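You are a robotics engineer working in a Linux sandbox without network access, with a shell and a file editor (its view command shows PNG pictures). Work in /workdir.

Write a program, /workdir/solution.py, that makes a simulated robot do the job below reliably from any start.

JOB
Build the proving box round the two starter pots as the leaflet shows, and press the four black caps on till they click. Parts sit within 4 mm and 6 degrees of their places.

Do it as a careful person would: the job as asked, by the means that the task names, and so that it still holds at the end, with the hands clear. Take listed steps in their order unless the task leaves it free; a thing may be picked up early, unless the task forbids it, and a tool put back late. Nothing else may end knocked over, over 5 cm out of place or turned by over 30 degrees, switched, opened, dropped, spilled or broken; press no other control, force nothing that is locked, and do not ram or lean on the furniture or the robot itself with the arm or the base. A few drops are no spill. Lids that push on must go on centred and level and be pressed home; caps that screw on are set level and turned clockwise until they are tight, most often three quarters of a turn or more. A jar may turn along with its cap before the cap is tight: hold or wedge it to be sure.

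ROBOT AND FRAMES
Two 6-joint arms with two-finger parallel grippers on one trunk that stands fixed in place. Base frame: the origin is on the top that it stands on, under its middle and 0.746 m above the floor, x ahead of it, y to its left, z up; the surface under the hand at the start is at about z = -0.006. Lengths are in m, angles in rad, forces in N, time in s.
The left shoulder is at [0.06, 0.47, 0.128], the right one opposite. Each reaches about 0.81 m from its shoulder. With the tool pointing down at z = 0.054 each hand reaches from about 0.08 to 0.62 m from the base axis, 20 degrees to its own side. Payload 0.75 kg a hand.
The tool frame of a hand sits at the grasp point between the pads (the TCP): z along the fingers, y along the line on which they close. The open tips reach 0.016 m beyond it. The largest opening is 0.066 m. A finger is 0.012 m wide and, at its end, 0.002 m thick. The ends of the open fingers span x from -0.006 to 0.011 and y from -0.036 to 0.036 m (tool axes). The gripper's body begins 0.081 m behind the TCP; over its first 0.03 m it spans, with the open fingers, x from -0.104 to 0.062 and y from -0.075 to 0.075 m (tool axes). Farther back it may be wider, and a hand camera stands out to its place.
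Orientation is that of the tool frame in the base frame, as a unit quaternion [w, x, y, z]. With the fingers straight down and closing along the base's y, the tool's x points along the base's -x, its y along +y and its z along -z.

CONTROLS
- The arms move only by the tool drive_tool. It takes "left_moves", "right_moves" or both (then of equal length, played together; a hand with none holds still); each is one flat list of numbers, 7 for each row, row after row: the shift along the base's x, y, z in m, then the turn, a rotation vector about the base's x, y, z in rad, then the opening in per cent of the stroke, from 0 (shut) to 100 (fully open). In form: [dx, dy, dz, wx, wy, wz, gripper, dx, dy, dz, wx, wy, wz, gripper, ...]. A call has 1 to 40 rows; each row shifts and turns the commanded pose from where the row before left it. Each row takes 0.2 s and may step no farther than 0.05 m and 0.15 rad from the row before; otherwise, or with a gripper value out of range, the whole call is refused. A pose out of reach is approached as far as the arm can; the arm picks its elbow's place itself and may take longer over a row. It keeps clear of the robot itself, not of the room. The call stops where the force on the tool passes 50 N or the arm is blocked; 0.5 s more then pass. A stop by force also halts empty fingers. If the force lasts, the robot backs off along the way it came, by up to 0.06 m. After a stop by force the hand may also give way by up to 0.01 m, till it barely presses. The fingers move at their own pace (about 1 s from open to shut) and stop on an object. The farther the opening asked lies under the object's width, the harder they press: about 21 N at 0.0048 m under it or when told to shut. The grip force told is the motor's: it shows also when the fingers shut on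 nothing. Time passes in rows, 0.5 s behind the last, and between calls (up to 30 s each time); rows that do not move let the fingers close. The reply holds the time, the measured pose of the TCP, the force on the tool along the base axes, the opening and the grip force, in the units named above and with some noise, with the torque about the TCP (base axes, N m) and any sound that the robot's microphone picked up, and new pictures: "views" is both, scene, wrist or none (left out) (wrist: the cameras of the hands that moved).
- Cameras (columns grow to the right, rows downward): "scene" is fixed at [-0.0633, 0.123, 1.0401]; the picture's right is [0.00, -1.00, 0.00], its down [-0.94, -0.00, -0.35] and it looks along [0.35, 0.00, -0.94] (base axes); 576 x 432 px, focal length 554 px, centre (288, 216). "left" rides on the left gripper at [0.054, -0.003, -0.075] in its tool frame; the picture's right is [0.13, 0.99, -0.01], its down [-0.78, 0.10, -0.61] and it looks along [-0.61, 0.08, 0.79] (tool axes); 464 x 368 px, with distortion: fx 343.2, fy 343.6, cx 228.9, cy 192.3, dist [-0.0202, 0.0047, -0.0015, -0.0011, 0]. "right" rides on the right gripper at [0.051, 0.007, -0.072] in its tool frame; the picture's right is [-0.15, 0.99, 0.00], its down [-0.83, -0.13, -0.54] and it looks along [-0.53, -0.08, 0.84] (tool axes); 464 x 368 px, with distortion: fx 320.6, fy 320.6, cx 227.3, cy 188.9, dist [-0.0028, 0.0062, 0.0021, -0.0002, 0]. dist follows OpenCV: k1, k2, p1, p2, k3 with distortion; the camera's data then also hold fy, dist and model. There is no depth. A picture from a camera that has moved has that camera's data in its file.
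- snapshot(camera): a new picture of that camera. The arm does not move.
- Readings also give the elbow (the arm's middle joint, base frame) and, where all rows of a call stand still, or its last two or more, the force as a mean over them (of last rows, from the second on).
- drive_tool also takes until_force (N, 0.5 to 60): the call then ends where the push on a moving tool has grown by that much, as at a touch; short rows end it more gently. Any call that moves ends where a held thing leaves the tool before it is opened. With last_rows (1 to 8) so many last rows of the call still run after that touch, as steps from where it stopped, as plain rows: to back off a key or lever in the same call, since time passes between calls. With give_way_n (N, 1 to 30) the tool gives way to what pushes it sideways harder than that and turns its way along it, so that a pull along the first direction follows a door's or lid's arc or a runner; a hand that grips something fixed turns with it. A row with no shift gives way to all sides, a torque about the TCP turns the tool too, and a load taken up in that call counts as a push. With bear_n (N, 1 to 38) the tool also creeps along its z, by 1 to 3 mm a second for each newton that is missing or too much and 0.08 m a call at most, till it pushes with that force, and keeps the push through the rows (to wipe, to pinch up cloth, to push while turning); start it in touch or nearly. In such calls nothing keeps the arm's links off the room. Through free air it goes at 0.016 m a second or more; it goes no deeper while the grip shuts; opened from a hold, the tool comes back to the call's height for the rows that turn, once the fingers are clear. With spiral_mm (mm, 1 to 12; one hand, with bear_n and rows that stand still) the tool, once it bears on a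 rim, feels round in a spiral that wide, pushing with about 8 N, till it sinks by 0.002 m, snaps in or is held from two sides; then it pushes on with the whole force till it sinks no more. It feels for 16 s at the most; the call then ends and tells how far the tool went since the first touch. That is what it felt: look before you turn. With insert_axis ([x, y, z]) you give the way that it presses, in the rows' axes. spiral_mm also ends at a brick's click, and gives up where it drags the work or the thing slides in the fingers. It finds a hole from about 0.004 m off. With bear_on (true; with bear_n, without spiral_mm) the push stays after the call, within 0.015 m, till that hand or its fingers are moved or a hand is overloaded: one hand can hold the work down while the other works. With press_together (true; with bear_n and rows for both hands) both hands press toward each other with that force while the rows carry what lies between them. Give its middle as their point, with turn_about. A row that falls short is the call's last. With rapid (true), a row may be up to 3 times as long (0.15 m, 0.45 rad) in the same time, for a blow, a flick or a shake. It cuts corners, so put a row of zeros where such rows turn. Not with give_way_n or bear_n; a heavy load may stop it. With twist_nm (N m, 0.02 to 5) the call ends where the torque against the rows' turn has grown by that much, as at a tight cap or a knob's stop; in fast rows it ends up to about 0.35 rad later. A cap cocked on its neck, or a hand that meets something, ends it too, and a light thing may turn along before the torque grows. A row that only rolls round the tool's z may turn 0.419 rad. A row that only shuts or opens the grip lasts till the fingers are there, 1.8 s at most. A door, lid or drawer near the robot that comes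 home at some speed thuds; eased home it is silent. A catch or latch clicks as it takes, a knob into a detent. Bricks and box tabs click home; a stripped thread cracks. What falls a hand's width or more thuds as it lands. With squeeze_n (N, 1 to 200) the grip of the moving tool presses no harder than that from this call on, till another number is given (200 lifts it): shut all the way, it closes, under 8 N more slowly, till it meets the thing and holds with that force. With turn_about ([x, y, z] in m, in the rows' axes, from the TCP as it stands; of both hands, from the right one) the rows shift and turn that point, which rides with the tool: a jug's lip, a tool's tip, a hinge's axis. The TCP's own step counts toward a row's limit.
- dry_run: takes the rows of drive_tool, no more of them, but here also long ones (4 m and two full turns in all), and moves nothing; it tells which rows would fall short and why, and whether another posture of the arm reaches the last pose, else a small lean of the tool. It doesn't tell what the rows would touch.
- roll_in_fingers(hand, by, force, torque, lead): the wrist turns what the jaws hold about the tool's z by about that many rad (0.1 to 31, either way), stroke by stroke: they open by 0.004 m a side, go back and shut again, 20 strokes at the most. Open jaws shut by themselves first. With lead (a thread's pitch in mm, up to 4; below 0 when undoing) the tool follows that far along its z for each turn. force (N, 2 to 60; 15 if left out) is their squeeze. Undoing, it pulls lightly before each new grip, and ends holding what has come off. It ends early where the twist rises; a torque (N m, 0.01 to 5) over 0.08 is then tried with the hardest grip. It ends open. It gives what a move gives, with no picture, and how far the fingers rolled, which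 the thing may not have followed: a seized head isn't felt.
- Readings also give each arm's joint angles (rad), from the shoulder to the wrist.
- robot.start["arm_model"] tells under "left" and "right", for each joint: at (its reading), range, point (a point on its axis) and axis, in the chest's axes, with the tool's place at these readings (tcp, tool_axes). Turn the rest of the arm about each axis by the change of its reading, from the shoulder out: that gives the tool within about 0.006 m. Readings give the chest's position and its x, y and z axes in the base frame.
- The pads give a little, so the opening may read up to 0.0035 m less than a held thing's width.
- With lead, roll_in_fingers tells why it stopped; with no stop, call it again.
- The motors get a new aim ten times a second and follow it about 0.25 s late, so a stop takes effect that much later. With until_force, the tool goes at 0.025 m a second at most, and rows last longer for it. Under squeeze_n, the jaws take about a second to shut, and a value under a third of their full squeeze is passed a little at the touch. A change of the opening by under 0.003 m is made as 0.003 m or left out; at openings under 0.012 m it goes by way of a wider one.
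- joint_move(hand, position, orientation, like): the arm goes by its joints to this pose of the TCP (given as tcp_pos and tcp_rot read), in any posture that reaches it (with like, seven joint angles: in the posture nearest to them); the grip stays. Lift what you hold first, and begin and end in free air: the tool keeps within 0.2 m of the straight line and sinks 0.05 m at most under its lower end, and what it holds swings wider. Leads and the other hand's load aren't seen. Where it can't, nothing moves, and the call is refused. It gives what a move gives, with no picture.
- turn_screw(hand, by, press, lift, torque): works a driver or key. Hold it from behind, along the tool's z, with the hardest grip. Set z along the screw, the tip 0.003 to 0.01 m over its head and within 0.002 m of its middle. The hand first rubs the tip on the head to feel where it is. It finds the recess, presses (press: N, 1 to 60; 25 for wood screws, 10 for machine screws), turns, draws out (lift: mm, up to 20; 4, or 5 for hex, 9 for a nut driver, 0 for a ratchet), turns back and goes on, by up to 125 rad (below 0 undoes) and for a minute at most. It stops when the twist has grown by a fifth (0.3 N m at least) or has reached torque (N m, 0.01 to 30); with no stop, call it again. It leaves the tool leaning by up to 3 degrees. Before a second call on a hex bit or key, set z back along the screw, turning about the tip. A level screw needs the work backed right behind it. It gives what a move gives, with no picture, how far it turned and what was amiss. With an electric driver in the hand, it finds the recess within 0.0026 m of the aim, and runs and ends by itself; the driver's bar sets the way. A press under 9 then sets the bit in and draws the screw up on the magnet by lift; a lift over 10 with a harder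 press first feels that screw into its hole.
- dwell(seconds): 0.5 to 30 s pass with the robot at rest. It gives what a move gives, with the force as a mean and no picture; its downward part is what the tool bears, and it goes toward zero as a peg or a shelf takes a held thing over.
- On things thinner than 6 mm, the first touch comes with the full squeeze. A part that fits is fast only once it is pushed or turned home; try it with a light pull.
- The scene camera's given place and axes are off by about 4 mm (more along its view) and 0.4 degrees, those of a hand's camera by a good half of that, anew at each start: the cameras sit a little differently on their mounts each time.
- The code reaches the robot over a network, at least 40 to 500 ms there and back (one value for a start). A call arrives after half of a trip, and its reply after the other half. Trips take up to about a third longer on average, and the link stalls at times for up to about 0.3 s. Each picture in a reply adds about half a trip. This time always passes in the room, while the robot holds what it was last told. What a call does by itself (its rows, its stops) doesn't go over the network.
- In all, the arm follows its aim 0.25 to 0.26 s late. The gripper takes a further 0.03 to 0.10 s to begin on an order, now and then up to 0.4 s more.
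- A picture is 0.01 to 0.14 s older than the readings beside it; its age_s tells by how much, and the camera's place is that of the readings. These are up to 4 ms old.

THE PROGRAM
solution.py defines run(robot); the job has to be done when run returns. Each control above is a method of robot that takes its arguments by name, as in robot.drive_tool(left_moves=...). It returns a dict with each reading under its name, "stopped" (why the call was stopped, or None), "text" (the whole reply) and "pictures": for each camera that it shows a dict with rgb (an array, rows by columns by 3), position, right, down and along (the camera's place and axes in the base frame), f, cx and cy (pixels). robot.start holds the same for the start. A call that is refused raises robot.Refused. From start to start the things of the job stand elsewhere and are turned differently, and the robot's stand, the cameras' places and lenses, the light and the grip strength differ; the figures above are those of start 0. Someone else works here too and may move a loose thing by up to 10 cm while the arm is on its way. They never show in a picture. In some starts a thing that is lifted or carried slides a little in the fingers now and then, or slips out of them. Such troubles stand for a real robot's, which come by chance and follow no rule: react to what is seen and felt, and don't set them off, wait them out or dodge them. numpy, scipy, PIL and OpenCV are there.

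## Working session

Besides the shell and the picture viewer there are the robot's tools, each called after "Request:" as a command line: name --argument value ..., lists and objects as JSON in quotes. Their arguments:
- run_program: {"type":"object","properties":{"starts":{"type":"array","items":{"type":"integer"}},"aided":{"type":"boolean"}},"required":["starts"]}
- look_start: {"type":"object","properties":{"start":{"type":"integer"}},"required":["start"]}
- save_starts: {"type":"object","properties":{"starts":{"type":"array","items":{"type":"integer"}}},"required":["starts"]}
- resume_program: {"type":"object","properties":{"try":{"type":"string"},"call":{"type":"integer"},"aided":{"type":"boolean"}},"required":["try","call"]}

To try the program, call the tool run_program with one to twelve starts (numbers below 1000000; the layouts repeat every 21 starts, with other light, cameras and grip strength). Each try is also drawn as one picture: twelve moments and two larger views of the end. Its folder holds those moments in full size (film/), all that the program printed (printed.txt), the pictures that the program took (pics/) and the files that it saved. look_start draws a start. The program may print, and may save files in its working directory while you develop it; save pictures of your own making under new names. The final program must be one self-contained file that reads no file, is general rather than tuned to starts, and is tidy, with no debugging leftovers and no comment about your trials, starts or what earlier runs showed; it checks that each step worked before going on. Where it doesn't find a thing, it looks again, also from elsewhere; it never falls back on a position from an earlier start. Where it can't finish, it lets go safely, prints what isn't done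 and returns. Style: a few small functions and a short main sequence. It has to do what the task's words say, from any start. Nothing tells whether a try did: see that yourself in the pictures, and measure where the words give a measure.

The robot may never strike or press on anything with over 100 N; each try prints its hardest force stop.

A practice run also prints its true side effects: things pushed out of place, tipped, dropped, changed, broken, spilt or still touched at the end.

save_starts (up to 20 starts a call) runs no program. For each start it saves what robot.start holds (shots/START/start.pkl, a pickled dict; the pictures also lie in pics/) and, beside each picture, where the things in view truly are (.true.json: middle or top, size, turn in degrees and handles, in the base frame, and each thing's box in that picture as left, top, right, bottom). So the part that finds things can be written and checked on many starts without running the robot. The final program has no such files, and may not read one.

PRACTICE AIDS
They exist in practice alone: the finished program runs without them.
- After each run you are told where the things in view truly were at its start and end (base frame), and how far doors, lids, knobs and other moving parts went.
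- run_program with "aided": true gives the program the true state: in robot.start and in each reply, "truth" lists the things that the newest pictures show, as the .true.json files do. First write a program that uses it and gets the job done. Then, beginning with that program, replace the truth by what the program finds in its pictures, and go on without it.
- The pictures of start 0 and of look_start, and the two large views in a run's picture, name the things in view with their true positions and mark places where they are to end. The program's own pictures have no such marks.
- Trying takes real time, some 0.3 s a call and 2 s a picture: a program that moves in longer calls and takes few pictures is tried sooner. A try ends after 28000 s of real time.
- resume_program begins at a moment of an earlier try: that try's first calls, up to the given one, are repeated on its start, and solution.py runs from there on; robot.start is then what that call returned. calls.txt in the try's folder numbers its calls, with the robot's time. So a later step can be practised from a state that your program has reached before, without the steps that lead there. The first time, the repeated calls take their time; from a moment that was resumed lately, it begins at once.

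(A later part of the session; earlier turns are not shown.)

```bash
cd /workdir && cat src/k_find.py
```

```text
# ---------------------------------------------------------------- finding things in pictures

BENCH = np.moveaxis(np.mgrid[-0.04:0.72:0.004, -0.76:0.76:0.004, :1], 0, -1)[:, :, 0]
SIGHTS = unit(np.array([cell for cell in itertools.product(range(-2, 3), repeat=3) if 2 in np.abs(cell)]))
EDGES, AHEAD, FACES = slice(0, 28), slice(28, 56), slice(56, 70)
SLANTS, BARE_SPREAD = 8, np.float32([0.25, 0.03, 0.05])

# Which of its own directions may point up where a part is laid out, and where it has fallen.
LAID = {THERMOMETER: (EX, -EZ, EZ, *[rot(EY * slant * DEG) @ EZ for slant in (60, 120, 150)])}
FALLEN = {POST: (EX, -EX, EY, -EY), CAP: (EX,), RYE: (EX, -EX, EY, -EY), WHEAT: (EX, -EX, EY, -EY)}
FAINT = (DISH, POST, PANEL, PANE, TUBE, LEAFLET)


@functools.cache
def sketches(shape):
    """For each line of sight: points on the shape's edges, and points on its faces with their materials and normals."""
    drawn = []
    for eye in shape.middle + SIGHTS * (0.35 + shape.radius):
        index = shape.contour(eye)
        toward = shape.points[index] - eye
        index = index[shape.cast(eye, unit(toward))[0] > norm(toward, axis=1) - 2 * MM]
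        index = index[np.linspace(0, len(index) - 1, 28).astype(int)] if len(index) else np.zeros(28, int)
        rays = unit(RANDOM.uniform(shape.low, shape.high, (200, 3)) - eye)
        reach, plane = shape.cast(eye, rays)
        hits = np.resize(np.flatnonzero(reach < np.inf), 14)
        material = shape.materials[shape.owner[plane[hits]]]
        if shape is PANE:
            material[::2] = MATERIAL["glass before table"]
        on_faces = eye + (np.minimum(reach, 1)[:, None] * rays)[hits]
        points = np.vstack([shape.points[index], (shape.points + shape.strides)[index], on_faces])
        drawn.append((np.float32(points - shape.middle), material, shape.planes[plane[hits], :3]))
    return [np.array(item) for item in zip(*drawn)]


class Study:
    """What a search needs to know of each pixel of a view."""

    def __init__(self, view, ground):
        self.view, self.colours, self.distances = view, view.colours.reshape(-1, 3), edge_distances(view)
        self.plain = np.float16(likeness(self.colours[:, None], ground, BARE_SPREAD).max(1))
        self.smooth = self.distances.min(0) > 16
        self.bare = self.smooth & (self.plain > 0.2)
        self.hide([], 0)

    def strangeness(self):
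        """For each pixel: above 0 on something unknown, below 0 on the ground, its shadows or known things."""
        view = self.view
        even = np.uint8(self.smooth & (self.plain > 0.0004)).reshape(view.size[::-1])
        patches = cv2.connectedComponents(even)[1].ravel()
        shadowed = (np.bincount(patches, self.bare) > 0.2 * np.bincount(patches))[patches]
        known = view.covered(view.world.bodies, 15).ravel()
        return np.select([known, self.bare, shadowed, self.plain > 0.2], [-0.6, -1.3, -0.7, 0.3], 1)

    def hide(self, bodies, margin):
        """From now on, all that lies behind the robot, or behind or just before these bodies, counts as unseen."""
        view, (width, height) = self.view, self.view.size.tolist()
        rays = view.rays(np.mgrid[1.5:height:4, 1.5:width:4][::-1].reshape(2, -1).T)
        reach = cast([body.frozen() for body in bodies], view.pose[:3, 3], rays).reach
        depths = np.minimum(reach, 9) * (rays @ view.pose[:3, 2]) - margin
        depths = cv2.resize(depths.reshape(-1, (width + 2) // 4), (width, height), interpolation=cv2.INTER_NEAREST)
        self.horizon = np.float16(np.where(view.covered(view.robot, 7), -9, depths)).ravel()

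    def pixels(self, x, y, z):
        """For points in the camera's frame: their pixels' numbers, whether they are seen, their columns and rows."""
        view = self.view
        (fx, fy), (cx, cy), (width, height) = (item.tolist() for item in (view.focal, view.centre, view.size))
        columns, rows = x / np.maximum(z, 0.001) * fx + cx, y / np.maximum(z, 0.001) * fy + cy
        inside = (columns > 3) & (columns < width - 4) & (rows > 3) & (rows < height - 4)
        numbers = ((rows + 0.5).astype(np.int32) * width + (columns + 0.5).astype(np.int32)) * inside
        return numbers, inside & (z < self.horizon.take(numbers)), columns, rows

    def look_up(self, points):
        return self.pixels(*np.moveaxis(apply(inverse(self.view.pose), points), -1, 0))[:2]


def edge_distances(view):
    """For each slant and pixel: how many quarter pixels it is to an edge of that slant."""
    colours = view.colours / np.hypot((0.015, 0.009, 0.012), 2 * view.grain).astype(np.float32)
    colours[..., 1] = 1.7 * cv2.GaussianBlur(colours[..., 1], (0, 0), 1.2)
    across, down = (cv2.Sobel(colours, -1, *order, scale=12.5) for order in ((1, 0), (0, 1)))
    strongest = (across ** 2 + down ** 2).argmax(2)[..., None]
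    across, down = (np.take_along_axis(slopes, strongest, 2)[..., 0] for slopes in (across, down))
    edges = cv2.Canny(across.astype(np.int16), down.astype(np.int16), 80, 150, L2gradient=True) > 0
    slants = np.arctan2(across, -down)
    blanks = [np.uint8(~edges | (abs(np.sin(slants - k * np.pi / SLANTS)) > 0.4)) for k in range(SLANTS)]
    distances = [cv2.distanceTransform(blank, cv2.DIST_L2, 3) for blank in blanks]
    return (4 * np.minimum(distances, 63)).astype(np.uint8).reshape(SLANTS, -1)


def ground_colours(views):
    """The colours that the table and the mats have in these views."""
    colours, found = np.vstack([view.colours[::9, ::9].reshape(-1, 3) for view in views]), []
    for material in (MATERIAL["table"], MATERIAL["mat"]):
        colour = COLOURS[material]
        for spread in np.geomspace(1.5 * COLOUR_SPREADS[material], BARE_SPREAD, 8):
            colour = np.average(colours, 0, likeness(colours, colour, 0.6 * spread) + 1e-12)
        found.append(colour)
    return np.float32(found)


def studied(views):
    grounds = {arm: ground_colours([view for view in views if view.arm is arm]) for arm in {view.arm for view in views}}
    return [Study(view, grounds[view.arm]) for view in views]


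def likeness(colours, expected, spreads):
    return np.exp(((colours - expected) / spreads) ** 2 @ np.full(3, -0.15, np.float32))


def rough_scores(studies, part, middles, axes, blur):
    """For many poses of a part: how well the views show its edges and colours there."""
    sums, (points, materials, normals) = np.zeros((4, len(middles))), sketches(part.shape)
    for study in studies:
        view, pose = study.view, study.view.pose
        local = np.float32((middles - pose[:3, 3]) @ pose[:3, :3])
        near = np.flatnonzero((local[:, 2] > 0.05) & view.shows(view.project(middles), -300 * part.shape.radius))
        turned = np.float32(part.scale * pose[:3, :3].T @ axes[near])
        sight = ((local[near, None] @ turned)[:, 0] @ SIGHTS.T).argmin(1)
        placed = turned @ points[sight].swapaxes(1, 2) + local[near, :, None]
        numbers, shown, x, y = study.pixels(*placed.swapaxes(0, 1))
        slants = np.rint(np.arctan2(y[:, AHEAD] - y[:, EDGES], x[:, AHEAD] - x[:, EDGES]) * (SLANTS / np.pi))
        distances = study.distances[slants.astype(np.int32) % SLANTS, numbers[:, EDGES]]
        closeness = np.maximum(1 - distances / (4 + float(4 * blur * view.focal[0]) / local[near, 2:]), 0)
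        colours = shaded(materials[sight], normals[sight] @ axes[near].swapaxes(1, 2))
        alike = likeness(study.colours.take(numbers[:, FACES], 0), colours, COLOUR_SPREADS[materials[sight]])
        terms = (closeness * shown[:, EDGES], shown[:, EDGES], alike * shown[:, FACES], shown[:, FACES])
        sums[:, near] += np.array([term.mean(1) for term in terms]) * (0.4 / norm(local[near], axis=1)) ** 2
    return sums[0] / (sums[1] + 0.3) * np.sqrt(sums[2] / (sums[3] + 0.3))


def busy_spots(studies):
    """The spots of the table near which something unknown seems to stand."""
    votes = np.zeros(BENCH.shape[:2])
    for study in studies:
        numbers, shown = study.look_up(BENCH)
        votes += shown * np.where(study.bare[numbers], -2, 1)
    return BENCH[cv2.dilate(np.uint8(votes > 0), np.ones((9, 9), np.uint8)) > 0]


def promising_spots(studies, part, spots, pitch):
    """Those of these places for its middle that show the part's colours, best first. Over the box they lie higher."""
    for body in part.world.bodies:
        local = apply(inverse(body.pose), spots)
        if body.shape is LEAFLET:
            spots = spots[(abs(local[:, 0]) > body.shape.high[0] + 0.02) | (local[:, 1] < 0)]
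        elif body.shape in (BASE, LID):
            over = (abs(local) < body.shape.high * body.scale)[:, :2].all(1)
            top = body.pose[2, 3] + body.shape.pieces[0].corners[:, 2].max() * body.scale
            spots = np.vstack([spots, spots[over] + (top - part.world.table.pose[2, 3] - 3 * MM) * EZ])
    materials, votes = np.unique(part.shape.materials), np.zeros(len(spots))
    if part.shape is PANE:
        materials = [*materials, MATERIAL["glass before table"]]
    for study in studies:
        numbers, shown = study.look_up(spots)
        alike = likeness(study.colours[numbers[shown], None], COLOURS[materials] - 0.2 * EX,
                         COLOUR_SPREADS[materials] + 0.1 * EX)
        votes[shown] += alike.max(1) - 0.35 - 0.2 * study.bare[numbers[shown]]
    spots = spots[np.argsort(-votes)[:(votes > 0).sum()]]
    return spots[np.sort(np.unique(np.floor(spots / pitch) @ (1, 1e3, 1e6), return_index=True)[1])]


def resting_poses(studies, part, ups, pitch):
    """A grid of the poses in which the part may rest, as its middles and axes."""
    middles, axes, busy = [], [], busy_spots(studies) + part.world.table.pose[:3, 3] + MAT_TOP / 2 * MM * EZ
    for up in ups:
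        lying = facing_up(up)
        corners = (part.shape.corners - part.shape.middle) @ lying.T * part.scale
        sweep = 2 * np.pi / (1 if up[:2].any() else len(part.alike))
        count = math.ceil(sweep * norm(corners[:, :2], axis=1).max() / (1.5 * pitch))
        spots = promising_spots(studies, part, busy - corners[:, 2].min() * EZ, pitch)[:30000 // count]
        for angle in np.arange(count) * sweep / count:
            middles.append(spots)
            axes.append(np.broadcast_to(rot(EZ * angle) @ lying, (len(spots), 3, 3)))
    return np.vstack(middles), np.vstack(axes)


def distinct(middles, scores, spacing, count):
    """The numbers of the best scores whose places lie apart."""
    chosen, left = [], np.argsort(-scores)
    while len(left) and len(chosen) < count:
        chosen.append(left[0])
        left = left[norm(middles[left] - middles[left[0]], axis=1) > spacing]
    return chosen


def likely_poses(studies, part, ups, askew=False):
    """The poses at which the views look most like the part, best first. If asked, they may lean far."""
    radius = part.shape.radius
    pitch = min(3 * MM + radius / 9, 25 * MM)
    middles, axes = resting_poses(studies, part, ups, pitch)
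    if not len(middles):
        return []
    scores = np.concatenate([rough_scores(studies, part, middles[k:k + 3000], axes[k:k + 3000], 1.5 * pitch)
                             for k in range(0, len(middles), 3000)])
    sway = np.array([2 if askew else 0.3] * 2 + [6 if part.shape is POST else 2]) / max(radius, 0.03)
    for blur, count in zip(np.geomspace(1.3 * pitch, 2 * MM, 7), (70, 35, 20, 15, 12, 12, 12)):
        best = np.repeat(distinct(middles, scores, 1.2 * pitch, count), 30)
        shifts, turns = 0.015 * blur * RANDOM.standard_normal((2, len(best), 3)) * (np.arange(len(best)) % 30)[:, None]
        middles = middles[best] + shifts * (1, 1, 0.6)
        axes = Rotation.from_rotvec(turns * sway).as_matrix() @ axes[best]
        scores = rough_scores(studies, part, middles, axes, blur)
        best = scores.reshape(-1, 30).argmax(1) + np.arange(0, len(best), 30)
        middles, axes, scores = middles[best], axes[best], scores[best]
    return [(scores[k], frame(middles[k], axes[k]) @ frame(-part.shape.middle * part.scale))
            for k in distinct(middles, scores, 2.2 * pitch, 12)]


def tint_match(views, pane):
    """How steadily things look a little greener through the pane than just beside it."""
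    tinted = [np.full(6, 0.5)]
    for view in views:
        edges = visible_edges(view, pane)
        inward = -3 * np.sign(edges.change[:, 1:2]) * edges.across
        through = cast([pane.frozen()], view.pose[:3, 3], view.rays(edges.pixels + 1.5 * inward)).solid == 0
        inside, outside = (view.colours[tuple(np.rint(edges.pixels + way).astype(int).T[::-1])]
                           for way in (inward, -inward))
        darker, greener, _ = (outside - inside)[through & inward.any(1)].T
        tinted.append((abs(darker) < 0.35) & (greener > 0.03) & (greener < 0.2))
    return min(1.35 * np.concatenate(tinted).mean(), 1)


def colour_match(views, part):
    """How well the pixels on the part have the colours of its materials rather than of what is behind it."""
    if part.shape is PANE:
        return tint_match(views, part)
    matches = [np.zeros(3)]
    for view in views:
        points = RANDOM.permutation(part.cloud())[:300]
        pixels = view.project(points + 2.5 * MM * unit(part.middle - points))
        pixels, solids = np.rint(pixels[view.shows(pixels)]).astype(int), view.scenery(part)
        hits = [cast(solids[first:], view.pose[:3, 3], view.rays(pixels)) for first in (0, 1)]
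        alike, behind = (likeness(view.colours[pixels[:, 1], pixels[:, 0]], shaded(hit.material, hit.normal),
                                  COLOUR_SPREADS[hit.material]) * (hit.solid >= 0) for hit in hits)
        matches.append(np.maximum(alike - 0.5 * behind, 0)[hits[0].solid == 0])
    return np.concatenate(matches).mean()


def clearest(views, part, count=5, least=2):
    """The views that show most of the part."""
    amounts = np.array([visible_edges(view, part).weight.sum() for view in views])
    return [views[k] for k in np.argsort(-amounts)[:count] if amounts[k] > least]


def levelled(pose, shape):
    """The pose turned about the part's middle till one of its axes is upright."""
    up = pose[:3, abs(pose[2, :3]).argmax()]
    middle = frame(apply(pose, shape.middle))
    return middle @ turn(np.cross(up, EZ) * np.sign(up[2])) @ inverse(middle) @ pose


def darkness(views, part, spots):
    """How clearly the views show the middle one of each three spots on a part darker than the other two."""
    total = 0.0
    for view in views:
        pixels, toward = view.project(spots), spots - view.pose[:3, 3]
        gaps = cast(view.scenery(part), view.pose[:3, 3], unit(toward)).reach - norm(toward, axis=1)
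        seen = (view.shows(pixels) & (abs(gaps) < MM)).reshape(-1, 3).all(1)
        left, middle, right = np.log(view.sample(pixels)[:, 0] + 10).reshape(-1, 3).T
        width = norm(pixels[::3] - pixels[1::3], axis=1)
        total += seen * np.clip(width - 1.5, 0, 5) @ np.clip(np.minimum(left, right) - middle - 0.05, -0.06, 0.12)
    return total


def face_hollows(views, part):
    """Turns a post's or a cap's frame till its grooves or its hole are where the views show them; tells if it did."""
    if part.shape is POST:
        rows = [(7.6, POST_TOP)] * 2 + [(10, height) for height in (108, 90, 70, 50)]
        spots = [(x, y, z) for x, z in rows for y in (-6, 0, 6)]
        spots += [(y, x, z) for x, y, z in spots]
        twists = QUARTER_TURNS
    else:
        spots = [rot(EZ * angle) @ (x, 0, 0) for angle in np.arange(6) * np.pi / 6 for x in (-6.5, 0.8, 6.5)]
        twists = [frame(), frame(CAP.high * EZ * part.scale, rot(EX * np.pi))]
    scores = np.array([darkness(views, part, apply(part.pose @ twist, np.array(spots) * MM * part.scale))
                       for twist in twists])
    turned = scores.max() > scores[0] + (2.2 if part.shape is CAP and part.pose[2, 2] > 0.5 else 0.2)
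    if turned:
        part.relabel(twists[scores.argmax()])
    return turned


def try_pose(views, part, pose, tilt):
    """Fits the part from about this pose, and tells how well it matches the views then."""
    part.put(pose, part.world.table)
    girth = norm((part.cloud() - part.middle)[:, :2], axis=1).max()
    part.loosen(2 + part.shape.radius / 0.06, (tilt, tilt, 2 + 0.2 / girth), frame(part.middle))
    return fit(views, [part], 0).support * math.sqrt(colour_match(views, part))


def best_way(views, part, pose):
    """The best of the ways in which the part can stand at about this pose."""
    world, middle = part.world, frame(apply(pose, part.shape.middle * part.scale))
    part.put(pose, world.table)
    views, memory, results = clearest(views, part), world.remember(), [SimpleNamespace(score=0)]
    if views and part.shape is POST:
        try_pose(views, part, pose, 2)
        face_hollows(views, part)
        pose = part.pose
        world.recall(memory)
    ways = [(levelled(pose, part.shape), 1), (pose, 4)]
    if part.shape is LID or abs(pose[2, 2]) < 0.5:
        ways.append((middle @ turn(EZ * np.pi) @ inverse(middle) @ ways[0][0], 1))
    for guess, tilt in ways if views else ():
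        score = try_pose(views, part, guess, tilt) - 0.005 * tilt
        results.append(SimpleNamespace(score=score, views=views, pose=part.pose, tilt=tilt))
        world.recall(memory)
    return max(results, key=lambda result: result.score)


def overlaps(part, pose):
    """Whether another thing is known to be where the upper half of the part would be."""
    points = apply(pose, part.shape.cloud * part.scale)
    known = cKDTree(np.vstack([body.cloud() for body in part.world.bodies]), balanced_tree=False)
    gaps = known.query(points[points[:, 2] >= np.median(points[:, 2])], distance_upper_bound=7 * MM)[0]
    return np.isfinite(gaps).mean() > 0.3


def find(studies, shape, count, fallen=False, amid=False):
    """Looks for so many more things of this shape, if asked also fallen or amid others, and adds them to the world."""
    views, world = [study.view for study in studies], studies[0].view.world
    probe, found = Part(world, shape), []
    for study in studies:
        study.hide([body for body in world.bodies if body.shape is not PANE], -0.05 if amid else 0.04)
    guesses = likely_poses(studies, probe, LAID.get(shape, (EZ,)) + (FALLEN.get(shape, ()) if fallen else ()), fallen)
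    guesses = [pose for score, pose in guesses if score > 0.1 and not overlaps(probe, pose)]
    for way in sorted((best_way(views, probe, pose) for pose in guesses[:count + 3]), key=lambda way: -way.score):
        margin = way.score - (0.38 if shape in FAINT else 0.45)
        if len(found) < count and margin > 0 and not overlaps(probe, way.pose):
            found.append(Part(world, shape, doubtful=fallen or amid or margin < 0.06))
            try_pose(way.views, found[-1], way.pose, way.tilt)
            if shape in (RYE, WHEAT) and heading(found[-1].pose) > 0:
                found[-1].relabel(turn(EZ * np.pi))
            world.bodies.append(found[-1])
    return found
```

```bash
cd /workdir && cat src/l_survey.py src/m_job.py src/z_dev.py src/z_res.py res.cfg
```

```text
# ---------------------------------------------------------------- taking stock

KIT = ((LEAFLET, 1), (LID, 1), (SHELF, 1), (RYE, 1), (WHEAT, 1), (DISH, 1), (PANEL, 2), (POST, 4), (PANE, 2), (CAP, 4),
       (THERMOMETER, 1), (TUBE, 1))


def tour_stops(arm):
    for waist, near, far, way in ((-0.05, 0.17, 0.3, 1), (-0.65, 0.22, 0.38, -1), (-1.3, 0.28, 0.38, 1)):
        outward = frame(arm.shoulder * (1, 1, 0), rot(EZ * np.sign(arm.shoulder[1]) * waist))
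        for reach, roll in ((far, -2.2), (far, -0.4), (near, 0.4), (far, 2.2)):
            axes = rot(EZ * (way * roll + RANDOM.uniform(-0.2, 0.2))) @ rot(EY * 0.1) @ DOWN
            if (angles := arm.solve(outward @ frame((reach, 0, ALOFT), axes))) is not None:
                yield angles


def tour(arm):
    """Views of the arm's half of the table, from high up and from several sides."""
    make_room(arm)
    park(arm)
    arm.opening, views = STROKE, []
    with contextlib.suppress(Trouble):
        for stop in tour_stops(arm):
            arm.traverse(joint_path(arm, [arm.posture.angles, stop]))
            views.append(arm.look(lasting=True))
    return views


def views_of(arm, focus, distances, count):
    """Some views of a place, from wherever the arm can get."""
    make_room(arm)
    return [arm.look(lasting=True) for _ in range(count) if reach_any(arm, viewpoints(arm, focus, distances, (5, 50)))]


def find_base(studies, base):
    """Finds the base, its front toward the robot; its edges also tell the arms' errors."""
    views, world = [study.view for study in studies], base.world
    guesses = [(*guess, study.view) for study in studies for guess in likely_poses([study], base, (EZ,))[:1]]
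    for _, pose, view in sorted(guesses, key=lambda guess: -guess[0])[:5]:
        base.put(frame((*pose[:2, 3], world.table.pose[2, 3]), rot(EZ * (heading(pose) % np.pi - np.pi))), world.table)
        base.loosen((25, 25, 0), (0, 0, 4))
        if fit([view], [base], 0.6).good:
            for other in clearest([item for item in views if item is not view], base, len(views), 40):
                fit([other], [base], 0.6)
            return world.bodies.append(base)
    raise Trouble("the base is not to be seen")


def survey(base):
    """Looks all over the table and at the base."""
    world = base.world
    views = [view for arm in world.arms for view in tour(arm)]
    if base not in world.bodies:
        find_base(studied(views), base)
    for arm in world.arms[::-1]:
        for view in views_of(arm, base.middle, (0.42, 0.55), 3):
            fit([view], [base], 0.6)
            fit([view], view.fingers)
            views.append(view)
    return studied(views)


def over_clutter(votes):
    """The cells that lie over all that seems to stand on the table."""
    evidence = np.cumsum(np.clip(votes, -3, 2) * np.exp(-CELLS[..., 2] / 0.06) * ~OVER_FEET, 2)
    heights = np.uint8((evidence.argmax(2) + 1) * (evidence.max(2) > 0))
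    heights = cv2.dilate(cv2.medianBlur(heights, 3), np.ones((3, 3), np.uint8))
    return np.arange(CELLS.shape[2]) >= heights[..., None]


def free_room(base):
    """Frees the room near the kit for the arms, as far as it was seen to be empty."""
    world, heights = base.world, CELLS[..., 2]
    kit = np.vstack([body.cloud()[::5, :2] for body in world.bodies if body.shape is not LEAFLET])
    world.off_kit = np.minimum(world.off_kit, cKDTree(kit).query(CELLS[:, :, :1, :2])[0])
    near = (world.off_kit < 0.2) & (abs(apply(inverse(base.pose), CELLS)[..., :2]) < (0.76, 0.33)).all(-1)
    world.off_unknown = room_round(near & (over_clutter(world.clutter + 0.7) | (world.off_kit < 0.04)))
    low = heights < np.where(world.off_kit < 0.03, 0.13, 0.05)
    world.off_clutter = room_round(over_clutter(world.clutter - 1.5) | low)


def take_stock(base):
    studies = survey(base)
    for shape, count in KIT:
        find(studies, shape, count)
    for study in studies:
        study.hide([], 0)
        numbers, shown = study.look_up(CELLS)
        base.world.clutter += shown * study.strangeness()[numbers]
    free_room(base)
    return True


def look_again(base, shape, count):
    """Looks for missing parts: round the place where one was lost, else all over the table."""
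    world = base.world
    focus, world.lost, studies = world.lost, None, []
    if focus is not None and base in world.bodies:
        nearest = min(world.arms, key=lambda arm: norm(arm.shoulder - focus))
        studies = studied(views_of(nearest, focus, (0.33, 0.48), 5))
    studies = studies or survey(base)
    for fallen, amid in ((False, False), (True, False), (False, True), (True, True)):
        if not count or find(studies, shape, count, fallen, amid):
            break
    free_room(base)


# ---------------------------------------------------------------- the job

def persist(tries, step, *arguments):
    """Repeats a step, whatever trouble it meets, till it tells that it is done."""
    reason = "it does not sit as it should"
    for _ in range(tries):
        try:
            if step(*arguments):
                return
        except Trouble as trouble:
            reason = str(trouble)
            print(f"A step has to be repeated: {reason}.")
    raise Trouble(reason)


def unfinished(seats):
    """Notes which parts of a step are seen to sit well, and gives the seats and the parts that are left."""
    loose = [body for body in seats[0].ground.world.bodies if body.shape is seats[0].shape and not body.seat]
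    for seat, part in itertools.product(seats, loose):
        if not seat.part and seat.holds(part):
            part.attach(seat.ground)
            part.relabel(min(part.alike, key=lambda alike: norm(difference(part.pose @ alike, seat.nominal))))
            seat.part, part.seat = part, seat
    return [seat for seat in seats if not seat.part], [part for part in loose if not part.seat]


def fill(seats):
    """Seats one more part of a step of the leaflet, and tells whether the step is done."""
    base, (empty, loose) = seats[0].ground, unfinished(seats)
    if len(loose) < len(empty) or base not in base.world.bodies:
        look_again(base, seats[0].shape, len(empty) - len(loose))
        empty, loose = unfinished(seats)
    if empty and not loose:
        raise Trouble("it is not to be seen")
    if empty:
        plan = next_move(seats, loose)
        part, seat = plan.part, plan.seat
        move(plan)
        stuck = seat.is_under(part) and not seat.holds(part) and seat.heights(part).max() < seat.entry
        if stuck and seat in seats and not seat.shallow:
            push_home(part, seat, 9)
    return not unfinished(seats)[0]


def press_caps(seats):
    """Presses on each cap that has not clicked yet, and tells whether all have. A cap that comes off again pops."""
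    world = seats[0].ground.world
    if world.clicks < sum(seat.fast for seat in seats):
        for seat in seats:
            seat.fast = False
    for seat in RANDOM.permutation(seats):
        if not seat.fast and (clicks := world.clicks) < len(seats):
            push_home(seat.part, seat, 45)
            seat.fast = world.clicks > clicks
    for seat in seats:
        seat.fast |= world.clicks >= len(seats)
    return world.clicks >= len(seats)


def withdraw(arm):
    if arm.held:
        set_down(arm)
    park(arm)
    return True


def build(base, seats):
    """Takes stock, then follows the leaflet step by step."""
    for arm in base.world.arms:
        fit([arm.view], arm.view.fingers)
    persist(4, take_stock, base)
    for shape, step in itertools.groupby(seats, lambda seat: seat.shape):
        step, base.world.clicks = list(step), 0
        persist(len(step) + 7, fill, step)
        if shape is CAP:
            persist(6, press_caps, step)


def run(robot):
    world = World()
    arms, base = [Arm(robot, world, name) for name in ("left", "right")], Part(world, BASE)
    seats = leaflet(base)
    try:
        build(base, seats)
        print("The box is built and its four caps are pressed on.")
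    except (Trouble, robot.Refused) as trouble:
        undone = [seat.name for seat in seats if not seat.part or seat.shape is CAP and not seat.fast]
        print(f"Not done: {', '.join(undone)}. The first of these failed because {trouble}.")
    for arm in arms + arms[:1]:
        with contextlib.suppress(Trouble, robot.Refused):
            persist(2, withdraw, arm)


import pickle, time, sys, traceback
SHAPES = {k: v for k, v in list(globals().items()) if isinstance(v, Shape)}
SHAPES.update({'F%d' % k: v for k, v in FINGERS.items()}); SHAPES.update({'L%d' % k: v for k, v in LIMBS.items()})
NAME = {id(v): k for k, v in SHAPES.items()}
DEV = SimpleNamespace(calls=0, fits=0, log=None, time=0, dump=True, imgs=0, res=[], last={}, world=None, seats=None)
np.set_printoptions(precision=1, suppress=True, linewidth=200)
def fmt(a): return '[' + ' '.join('%.1f' % x for x in a) + ']' if isinstance(a, np.ndarray) else '%.2f' % a if isinstance(a, float) else str(a)
def log(*a):
    if DEV.log: print('[%d %.0fs cpu%.0f]' % (DEV.calls, DEV.time, time.process_time()), *map(fmt, a), file=DEV.log, flush=True)
class Spy:
    def __init__(s, robot):
        s.robot, s.start, s.Refused = robot, robot.start, robot.Refused
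        DEV.log = open('dev.txt', 'w'); s.f = open('calls.pkl', 'wb'); pickle.dump(('start', {}, robot.start), s.f); os.makedirs('fits', exist_ok=True)
    def __getattr__(s, name):
        def call(**kw):
            r = getattr(s.robot, name)(**kw); DEV.calls += 1; DEV.time = r.get('time', 0); DEV.last = r
            pickle.dump((name, kw, dict(r, pictures={})), s.f); s.f.flush()
            for l in r['text'].split('\n'):
                if l and not l.startswith(('left', 'right', 'chest', 'time', 'truth')) and (not r.get('pictures') or 'heard' in l): log('TEXT', l[:200])
            return r
        return call
class Dump(pickle.Pickler):
    def persistent_id(s, o):
        if isinstance(o, Shape): return ('shape', NAME[id(o)])
        if isinstance(o, Spy): return ('none',)
        if isinstance(o, type) and o.__name__ in globals() and o.__module__ == Shape.__module__: return ('class', o.__name__)
        if isinstance(o, list):
            for k, v in HANDLING.items():
                if o is v[3]: return ('grips', NAME[id(k)])
        if isinstance(o, np.ndarray) and o.size > 20000:
            w = DEV.world
            if o is w.covariance:
                live = [w.size] + [x for a in w.arms for x in (a.errors, a.slack, a.mount)] + [x for b in w.bodies + s.extra for x in b.chain if hasattr(x, 'slot')]
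                i = np.unique(np.concatenate([np.arange(len(o))[x.slot] for x in live]))
                return ('cov', len(o), i.tolist(), o[np.ix_(i, i)].tobytes())
            if o is w.off_unknown: return ('room',)
            if o is w.off_clutter: return ('clutter',)
            if o.dtype == np.uint8 and o.ndim == 3:
                n = hash(o[::9, ::9].tobytes()); f = 'fits/i%d.png' % n
                if not os.path.exists(f): cv2.imwrite(f, o, (cv2.IMWRITE_PNG_COMPRESSION, 0))
                return ('img', n)
            return ('none',)
def dump(name, obj, extra=()):
    if DEV.log and DEV.dump: d = Dump(open('fits/%s.pkl' % name, 'wb')); d.extra = list(extra); d.dump(obj)
def wrap(owner, name, before=None, after=None):
    f = getattr(owner, name) if owner else globals()[name]
    def g(*a, **k):
        x = before(*a, **k) if before else None
        r = f(*a, **k)
        if after: after(r, x, *a, **k)
        return r
    g.raw = f; setattr(owner, name, g) if owner else globals().__setitem__(name, g)
def nm(b): return NAME[id(b.shape)]
def rel(part, seat):
    d = difference(part.pose, seat.pose); R = seat.ground.pose[:3, :3]
    return fmt(d[:3] @ R / MM) + fmt(d[3:] @ R / DEG)
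def force(arm): return 'F' + fmt(np.array(DEV.last.get(arm.name + '_ft_force', [0]))) + ' g%.1f' % (arm.gap / MM)
def _t0(views, body, *a, **k):
    DEV.fits += 1; DEV.res = []
    dump(DEV.fits, (views, body, a, k), [*views, body])
    return body.pose
def _t1(r, x, views, body, *a, **k):
    d = difference(body.pose, x)
    log('  fit#%d' % DEV.fits, nm(body) + ('*' if body.seat or body.shape is BASE else ''), ''.join(v.arm.name[0] for v in views), 'ok' if r else 'BAD', ' '.join('%d/%d/%.0f%s' % (100 * q.support, q.amount, q.surprise, '+' * int(q.good)) for q in DEV.res), d[:3] / MM, d[3:] / DEG)
wrap(None, 'fit', None, lambda r, x, *a, **k: DEV.res.append(r))
wrap(None, 'track', _t0, _t1)
_e = lambda s, goal, point, *a: (apply(s.hand.pose, point) - apply(goal, point)) / MM
wrap(Arm, 'settle_at', lambda *a: (DEV.calls, _e(*a)), lambda r, x, *a: log('  settle', x[1], '->', _e(*a), DEV.calls - x[0]))
wrap(Arm, 'bear', None, lambda r, x, s, *f: log('  bear', *DEV.bear))
wrap(Arm, 'bear', lambda s, f, pt: vars(DEV).update(bear=['lean%.0f' % (math.acos(-s.hand.pose[2, 2]) / DEG), (apply(s.hand.pose, pt) - apply(DEV.part.pose, DEV.part.shape.high * EZ * DEV.part.scale)) / MM], tip=apply(s.hand.pose, TIP)))
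wrap(Arm, 'send', None, lambda r, x, s, *a, **k: sys._getframe(2).f_code.co_name == 'bear' and DEV.bear.append('%.0f:%.1f' % (r[s.name + '_ft_force'][2], norm((apply(s.hand.pose, TIP) - DEV.tip)[:2]) / MM)))
wrap(Arm, 'dip', lambda s, *a: s.held and log('  hover', rel(s.held, DEV.seat)), lambda r, x, s, *a: s.held and log('  dipped', rel(s.held, DEV.seat), force(s)))
wrap(Arm, 'glide', None, lambda r, x, s, *a, free=True: s.held and not free and log('  slid', rel(s.held, DEV.seat), force(s)))
Trouble.__init__ = lambda s, *a: log('TROUBLE', *a, '@', '<'.join(f.name for f in traceback.extract_stack()[-2:-9:-1] if f.name != 'g'))
wrap(None, 'move', lambda p: log('PLAN', p.seat.name, p.arm.name, p.cost, 'lean %.0f' % (math.acos(-p.hold[2, 2] * .99999) / DEG), p.part.pose[:3, 3] / MM))
wrap(None, 'fill', lambda seats: dump('fill%d' % DEV.calls, (DEV.seats, seats)))
wrap(None, 'pick', None, lambda r, x, p: log('  picked gap %.1f of %.1f' % (p.arm.gap / MM, p.width / MM)))
wrap(None, 'place', lambda arm, seat: setattr(DEV, 'seat', seat))
wrap(None, 'bring_over', None, lambda r, x, arm, seat: log('  over', seat.name, 'early %.0f' % (r / MM)))
wrap(None, 'watch', None, lambda r, x, arm, part, seat: log('  watch', r, (apply(inverse(seat.ground.pose), (arm.hand.pose @ arm.mount.value)[:3, 3]) / MM).round().astype(int).tolist(), 'doubt', doubt(part, seat) / MM))
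wrap(None, 'line_up', None, lambda r, x, arm, seat, n: log('  lined doubt', doubt(arm.held, seat) / MM))
wrap(None, 'enter', None, lambda r, x, arm, seat, n: log('  entered' if r else '  MISSED', rel(arm.held, seat)))
wrap(None, 'inspect', None, lambda r, x, arm, part, seat: log('FINAL', seat.name, 'ok' if seat.holds(part) else 'OFF', rel(part, seat), 'doubt', doubt(part, seat) / MM))
wrap(None, 'push_home', lambda part, seat, f: (setattr(DEV, 'part', part), log('PUSH', seat.name)))
wrap(None, 'colour_match', None, lambda r, x, v, p: sys._getframe(2).f_code.co_name == 'still_there' and log('  colour', r))
wrap(None, 'best_way', None, lambda r, x, *a: DEV.ways.append(int(100 * r.score)))
wrap(None, 'find', lambda *a, **k: setattr(DEV, 'ways', []), lambda r, x, s, shape, n, *k: log('FOUND' if len(r) == n else 'NOTFOUND', NAME[id(shape)], k or '', sorted(DEV.ways)[::-1], *[fmt(p.middle / MM) + 't%.0f' % (math.acos(p.pose[2, 2] * .99999) / DEG) for p in r]))
wrap(None, 'joint_path', None, lambda r, x, arm, c, pace=0: pace and setattr(DEV, 'least', sys._getframe(2).f_locals['crowding']))
wrap(None, 'clear_way', None, lambda r, x, arm, goal, n: r is not None and DEV.least > .55 and log('  SLOW', arm.name, DEV.least, len(r), sys._getframe(3).f_code.co_name))
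wrap(None, 'free_room', None, lambda r, x, b: (DEV.log and [np.save('fits/room.npy', np.float32(b.world.off_unknown)), np.save('fits/clutter.npy', np.float32(b.world.off_clutter))], log('BASE', b.pose[:3, 3] / MM, heading(b.pose) / DEG, '%.3f' % b.scale)))
wrap(None, 'studied', lambda V: dump('views%d' % DEV.calls, (V, DEV.seats), V))
wrap(None, 'leaflet', None, lambda r, x, b: vars(DEV).update(world=b.world, seats=r))
def why(room, angles, gap, ignore=None, extra=0):
    a = room.arm; p, wd = arm_cloud(a, angles, gap); T = tool_pose(a.shoulder, angles)
    p = np.vstack([p, apply(T, room.load)]); wd = np.r_[wd, np.full(len(room.load), .005)] + extra
    d = np.array([room.things.query(p)[0] - .0015, room.other.query(p)[0] - .025, .7 * (p[:, 2] - room.floor) + .002]) / wd
    k, i = np.unravel_index(d.argmin(), d.shape)
    who = NAME.get(id(min([b for b in a.world.bodies if b not in (ignore, a.held)], key=lambda b: norm(b.cloud() - p[i], axis=1).min()).shape)) if k == 0 else ('', 'arm', 'floor')[k]
    return '%.2f %s %s' % (1 - d.min(), who, (apply(inverse(T), p[i]) / MM).round().astype(int).tolist())
_run = run
def run(robot):
    try: _run(Spy(robot)); log('END', [s.name for s in DEV.seats if not s.part or s.shape is CAP and not s.fast]); dump('end', (DEV.seats, []))
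    except Exception: log(traceback.format_exc()); print(traceback.format_exc()[-600:])


class Load(pickle.Unpickler):
    def persistent_load(s, p):
        if p[0] == 'shape': return SHAPES[p[1]]
        if p[0] == 'grips': return HANDLING[SHAPES[p[1]]][3]
        if p[0] == 'class': return globals()[p[1]]
        if p[0] == 'img': return cv2.imread(f'{s.d}/fits/i{p[1]}.png')
        if p[0] in ('room', 'clutter'): return np.load(f'{s.d}/fits/{p[0]}.npy')
        if p[0] == 'cov':
            c = np.zeros((p[1], p[1])); c[np.ix_(p[2], p[2])] = np.frombuffer(p[3]).reshape(len(p[2]), -1); return c
def restore(robot, d, n):
    l = Load(open(f'/workdir/runs/{d}/fits/fill{n}.pkl', 'rb')); l.d = '/workdir/runs/' + d
    seats, step = l.load(); w = seats[0].ground.world
    w.clutter = np.zeros(CELLS.shape[:3]) - 3 * (w.off_unknown > 0) + 3 * (w.off_clutter < 0)
    DEV.world, DEV.seats, DEV.calls = w, seats, n
    for a in w.arms: a.robot = robot; vars(a.view).pop('colours', 0); a.read(robot.start)
    return seats, step
def run(robot):
    try: exec(open('/workdir/res.cfg').read(), globals()); main(Spy(robot))
    except Exception: log(traceback.format_exc()); print(traceback.format_exc()[-600:])
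def main(robot):
    best = [(sum(norm(tool_pose(a.shoulder, a.posture.readings)[:3, 3] - robot.start[a.name + '_tcp_pos']) for a in peek(d, n)), d, n) for d, n in CASES]
    seats, step = restore(robot, *min(best)[1:])
    if min(best)[1].startswith('020'): drop(step)
    persist(6, fill, step); log('END')
def drop(step):
    plan = next_move(step, unfinished(step)[1]); arm, part, seat = plan.arm, plan.part, plan.seat
    DEV.seat = seat
    pick(plan); arm.glide(raised(arm.hand.pose, 0.035))
    c = frame(apply(arm.hand.pose, PINCH))
    goals = [frame((-0.012, 0, 0)) @ c @ turn(rot(EZ * a) @ EX * (1.1 if part.shape is CAP else 0)) @ inverse(c) @ arm.hand.pose for a in np.arange(0, 6.2, .3)]
    arm.glide(min((g for g in goals if arm.solve(g) is not None), key=lambda g: g[2, 2] + 3 * Room(arm).crowding(arm.solve(g), STROKE)))
    arm.held = None; arm.open_to(STROKE); part.world.lose(part, 'test drop'); arm.glide(raised(arm.hand.pose, LIFT))
def peek(d, n):
    l = Load(open(f'/workdir/runs/{d}/fits/fill{n}.pkl', 'rb')); l.d = '/workdir/runs/' + d
    return l.load()[0][0].ground.world.arms
CASES = [('026_start49', 553), ('020_start31', 271), ('020_start49', 542), ('020_start36', 594)]
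```

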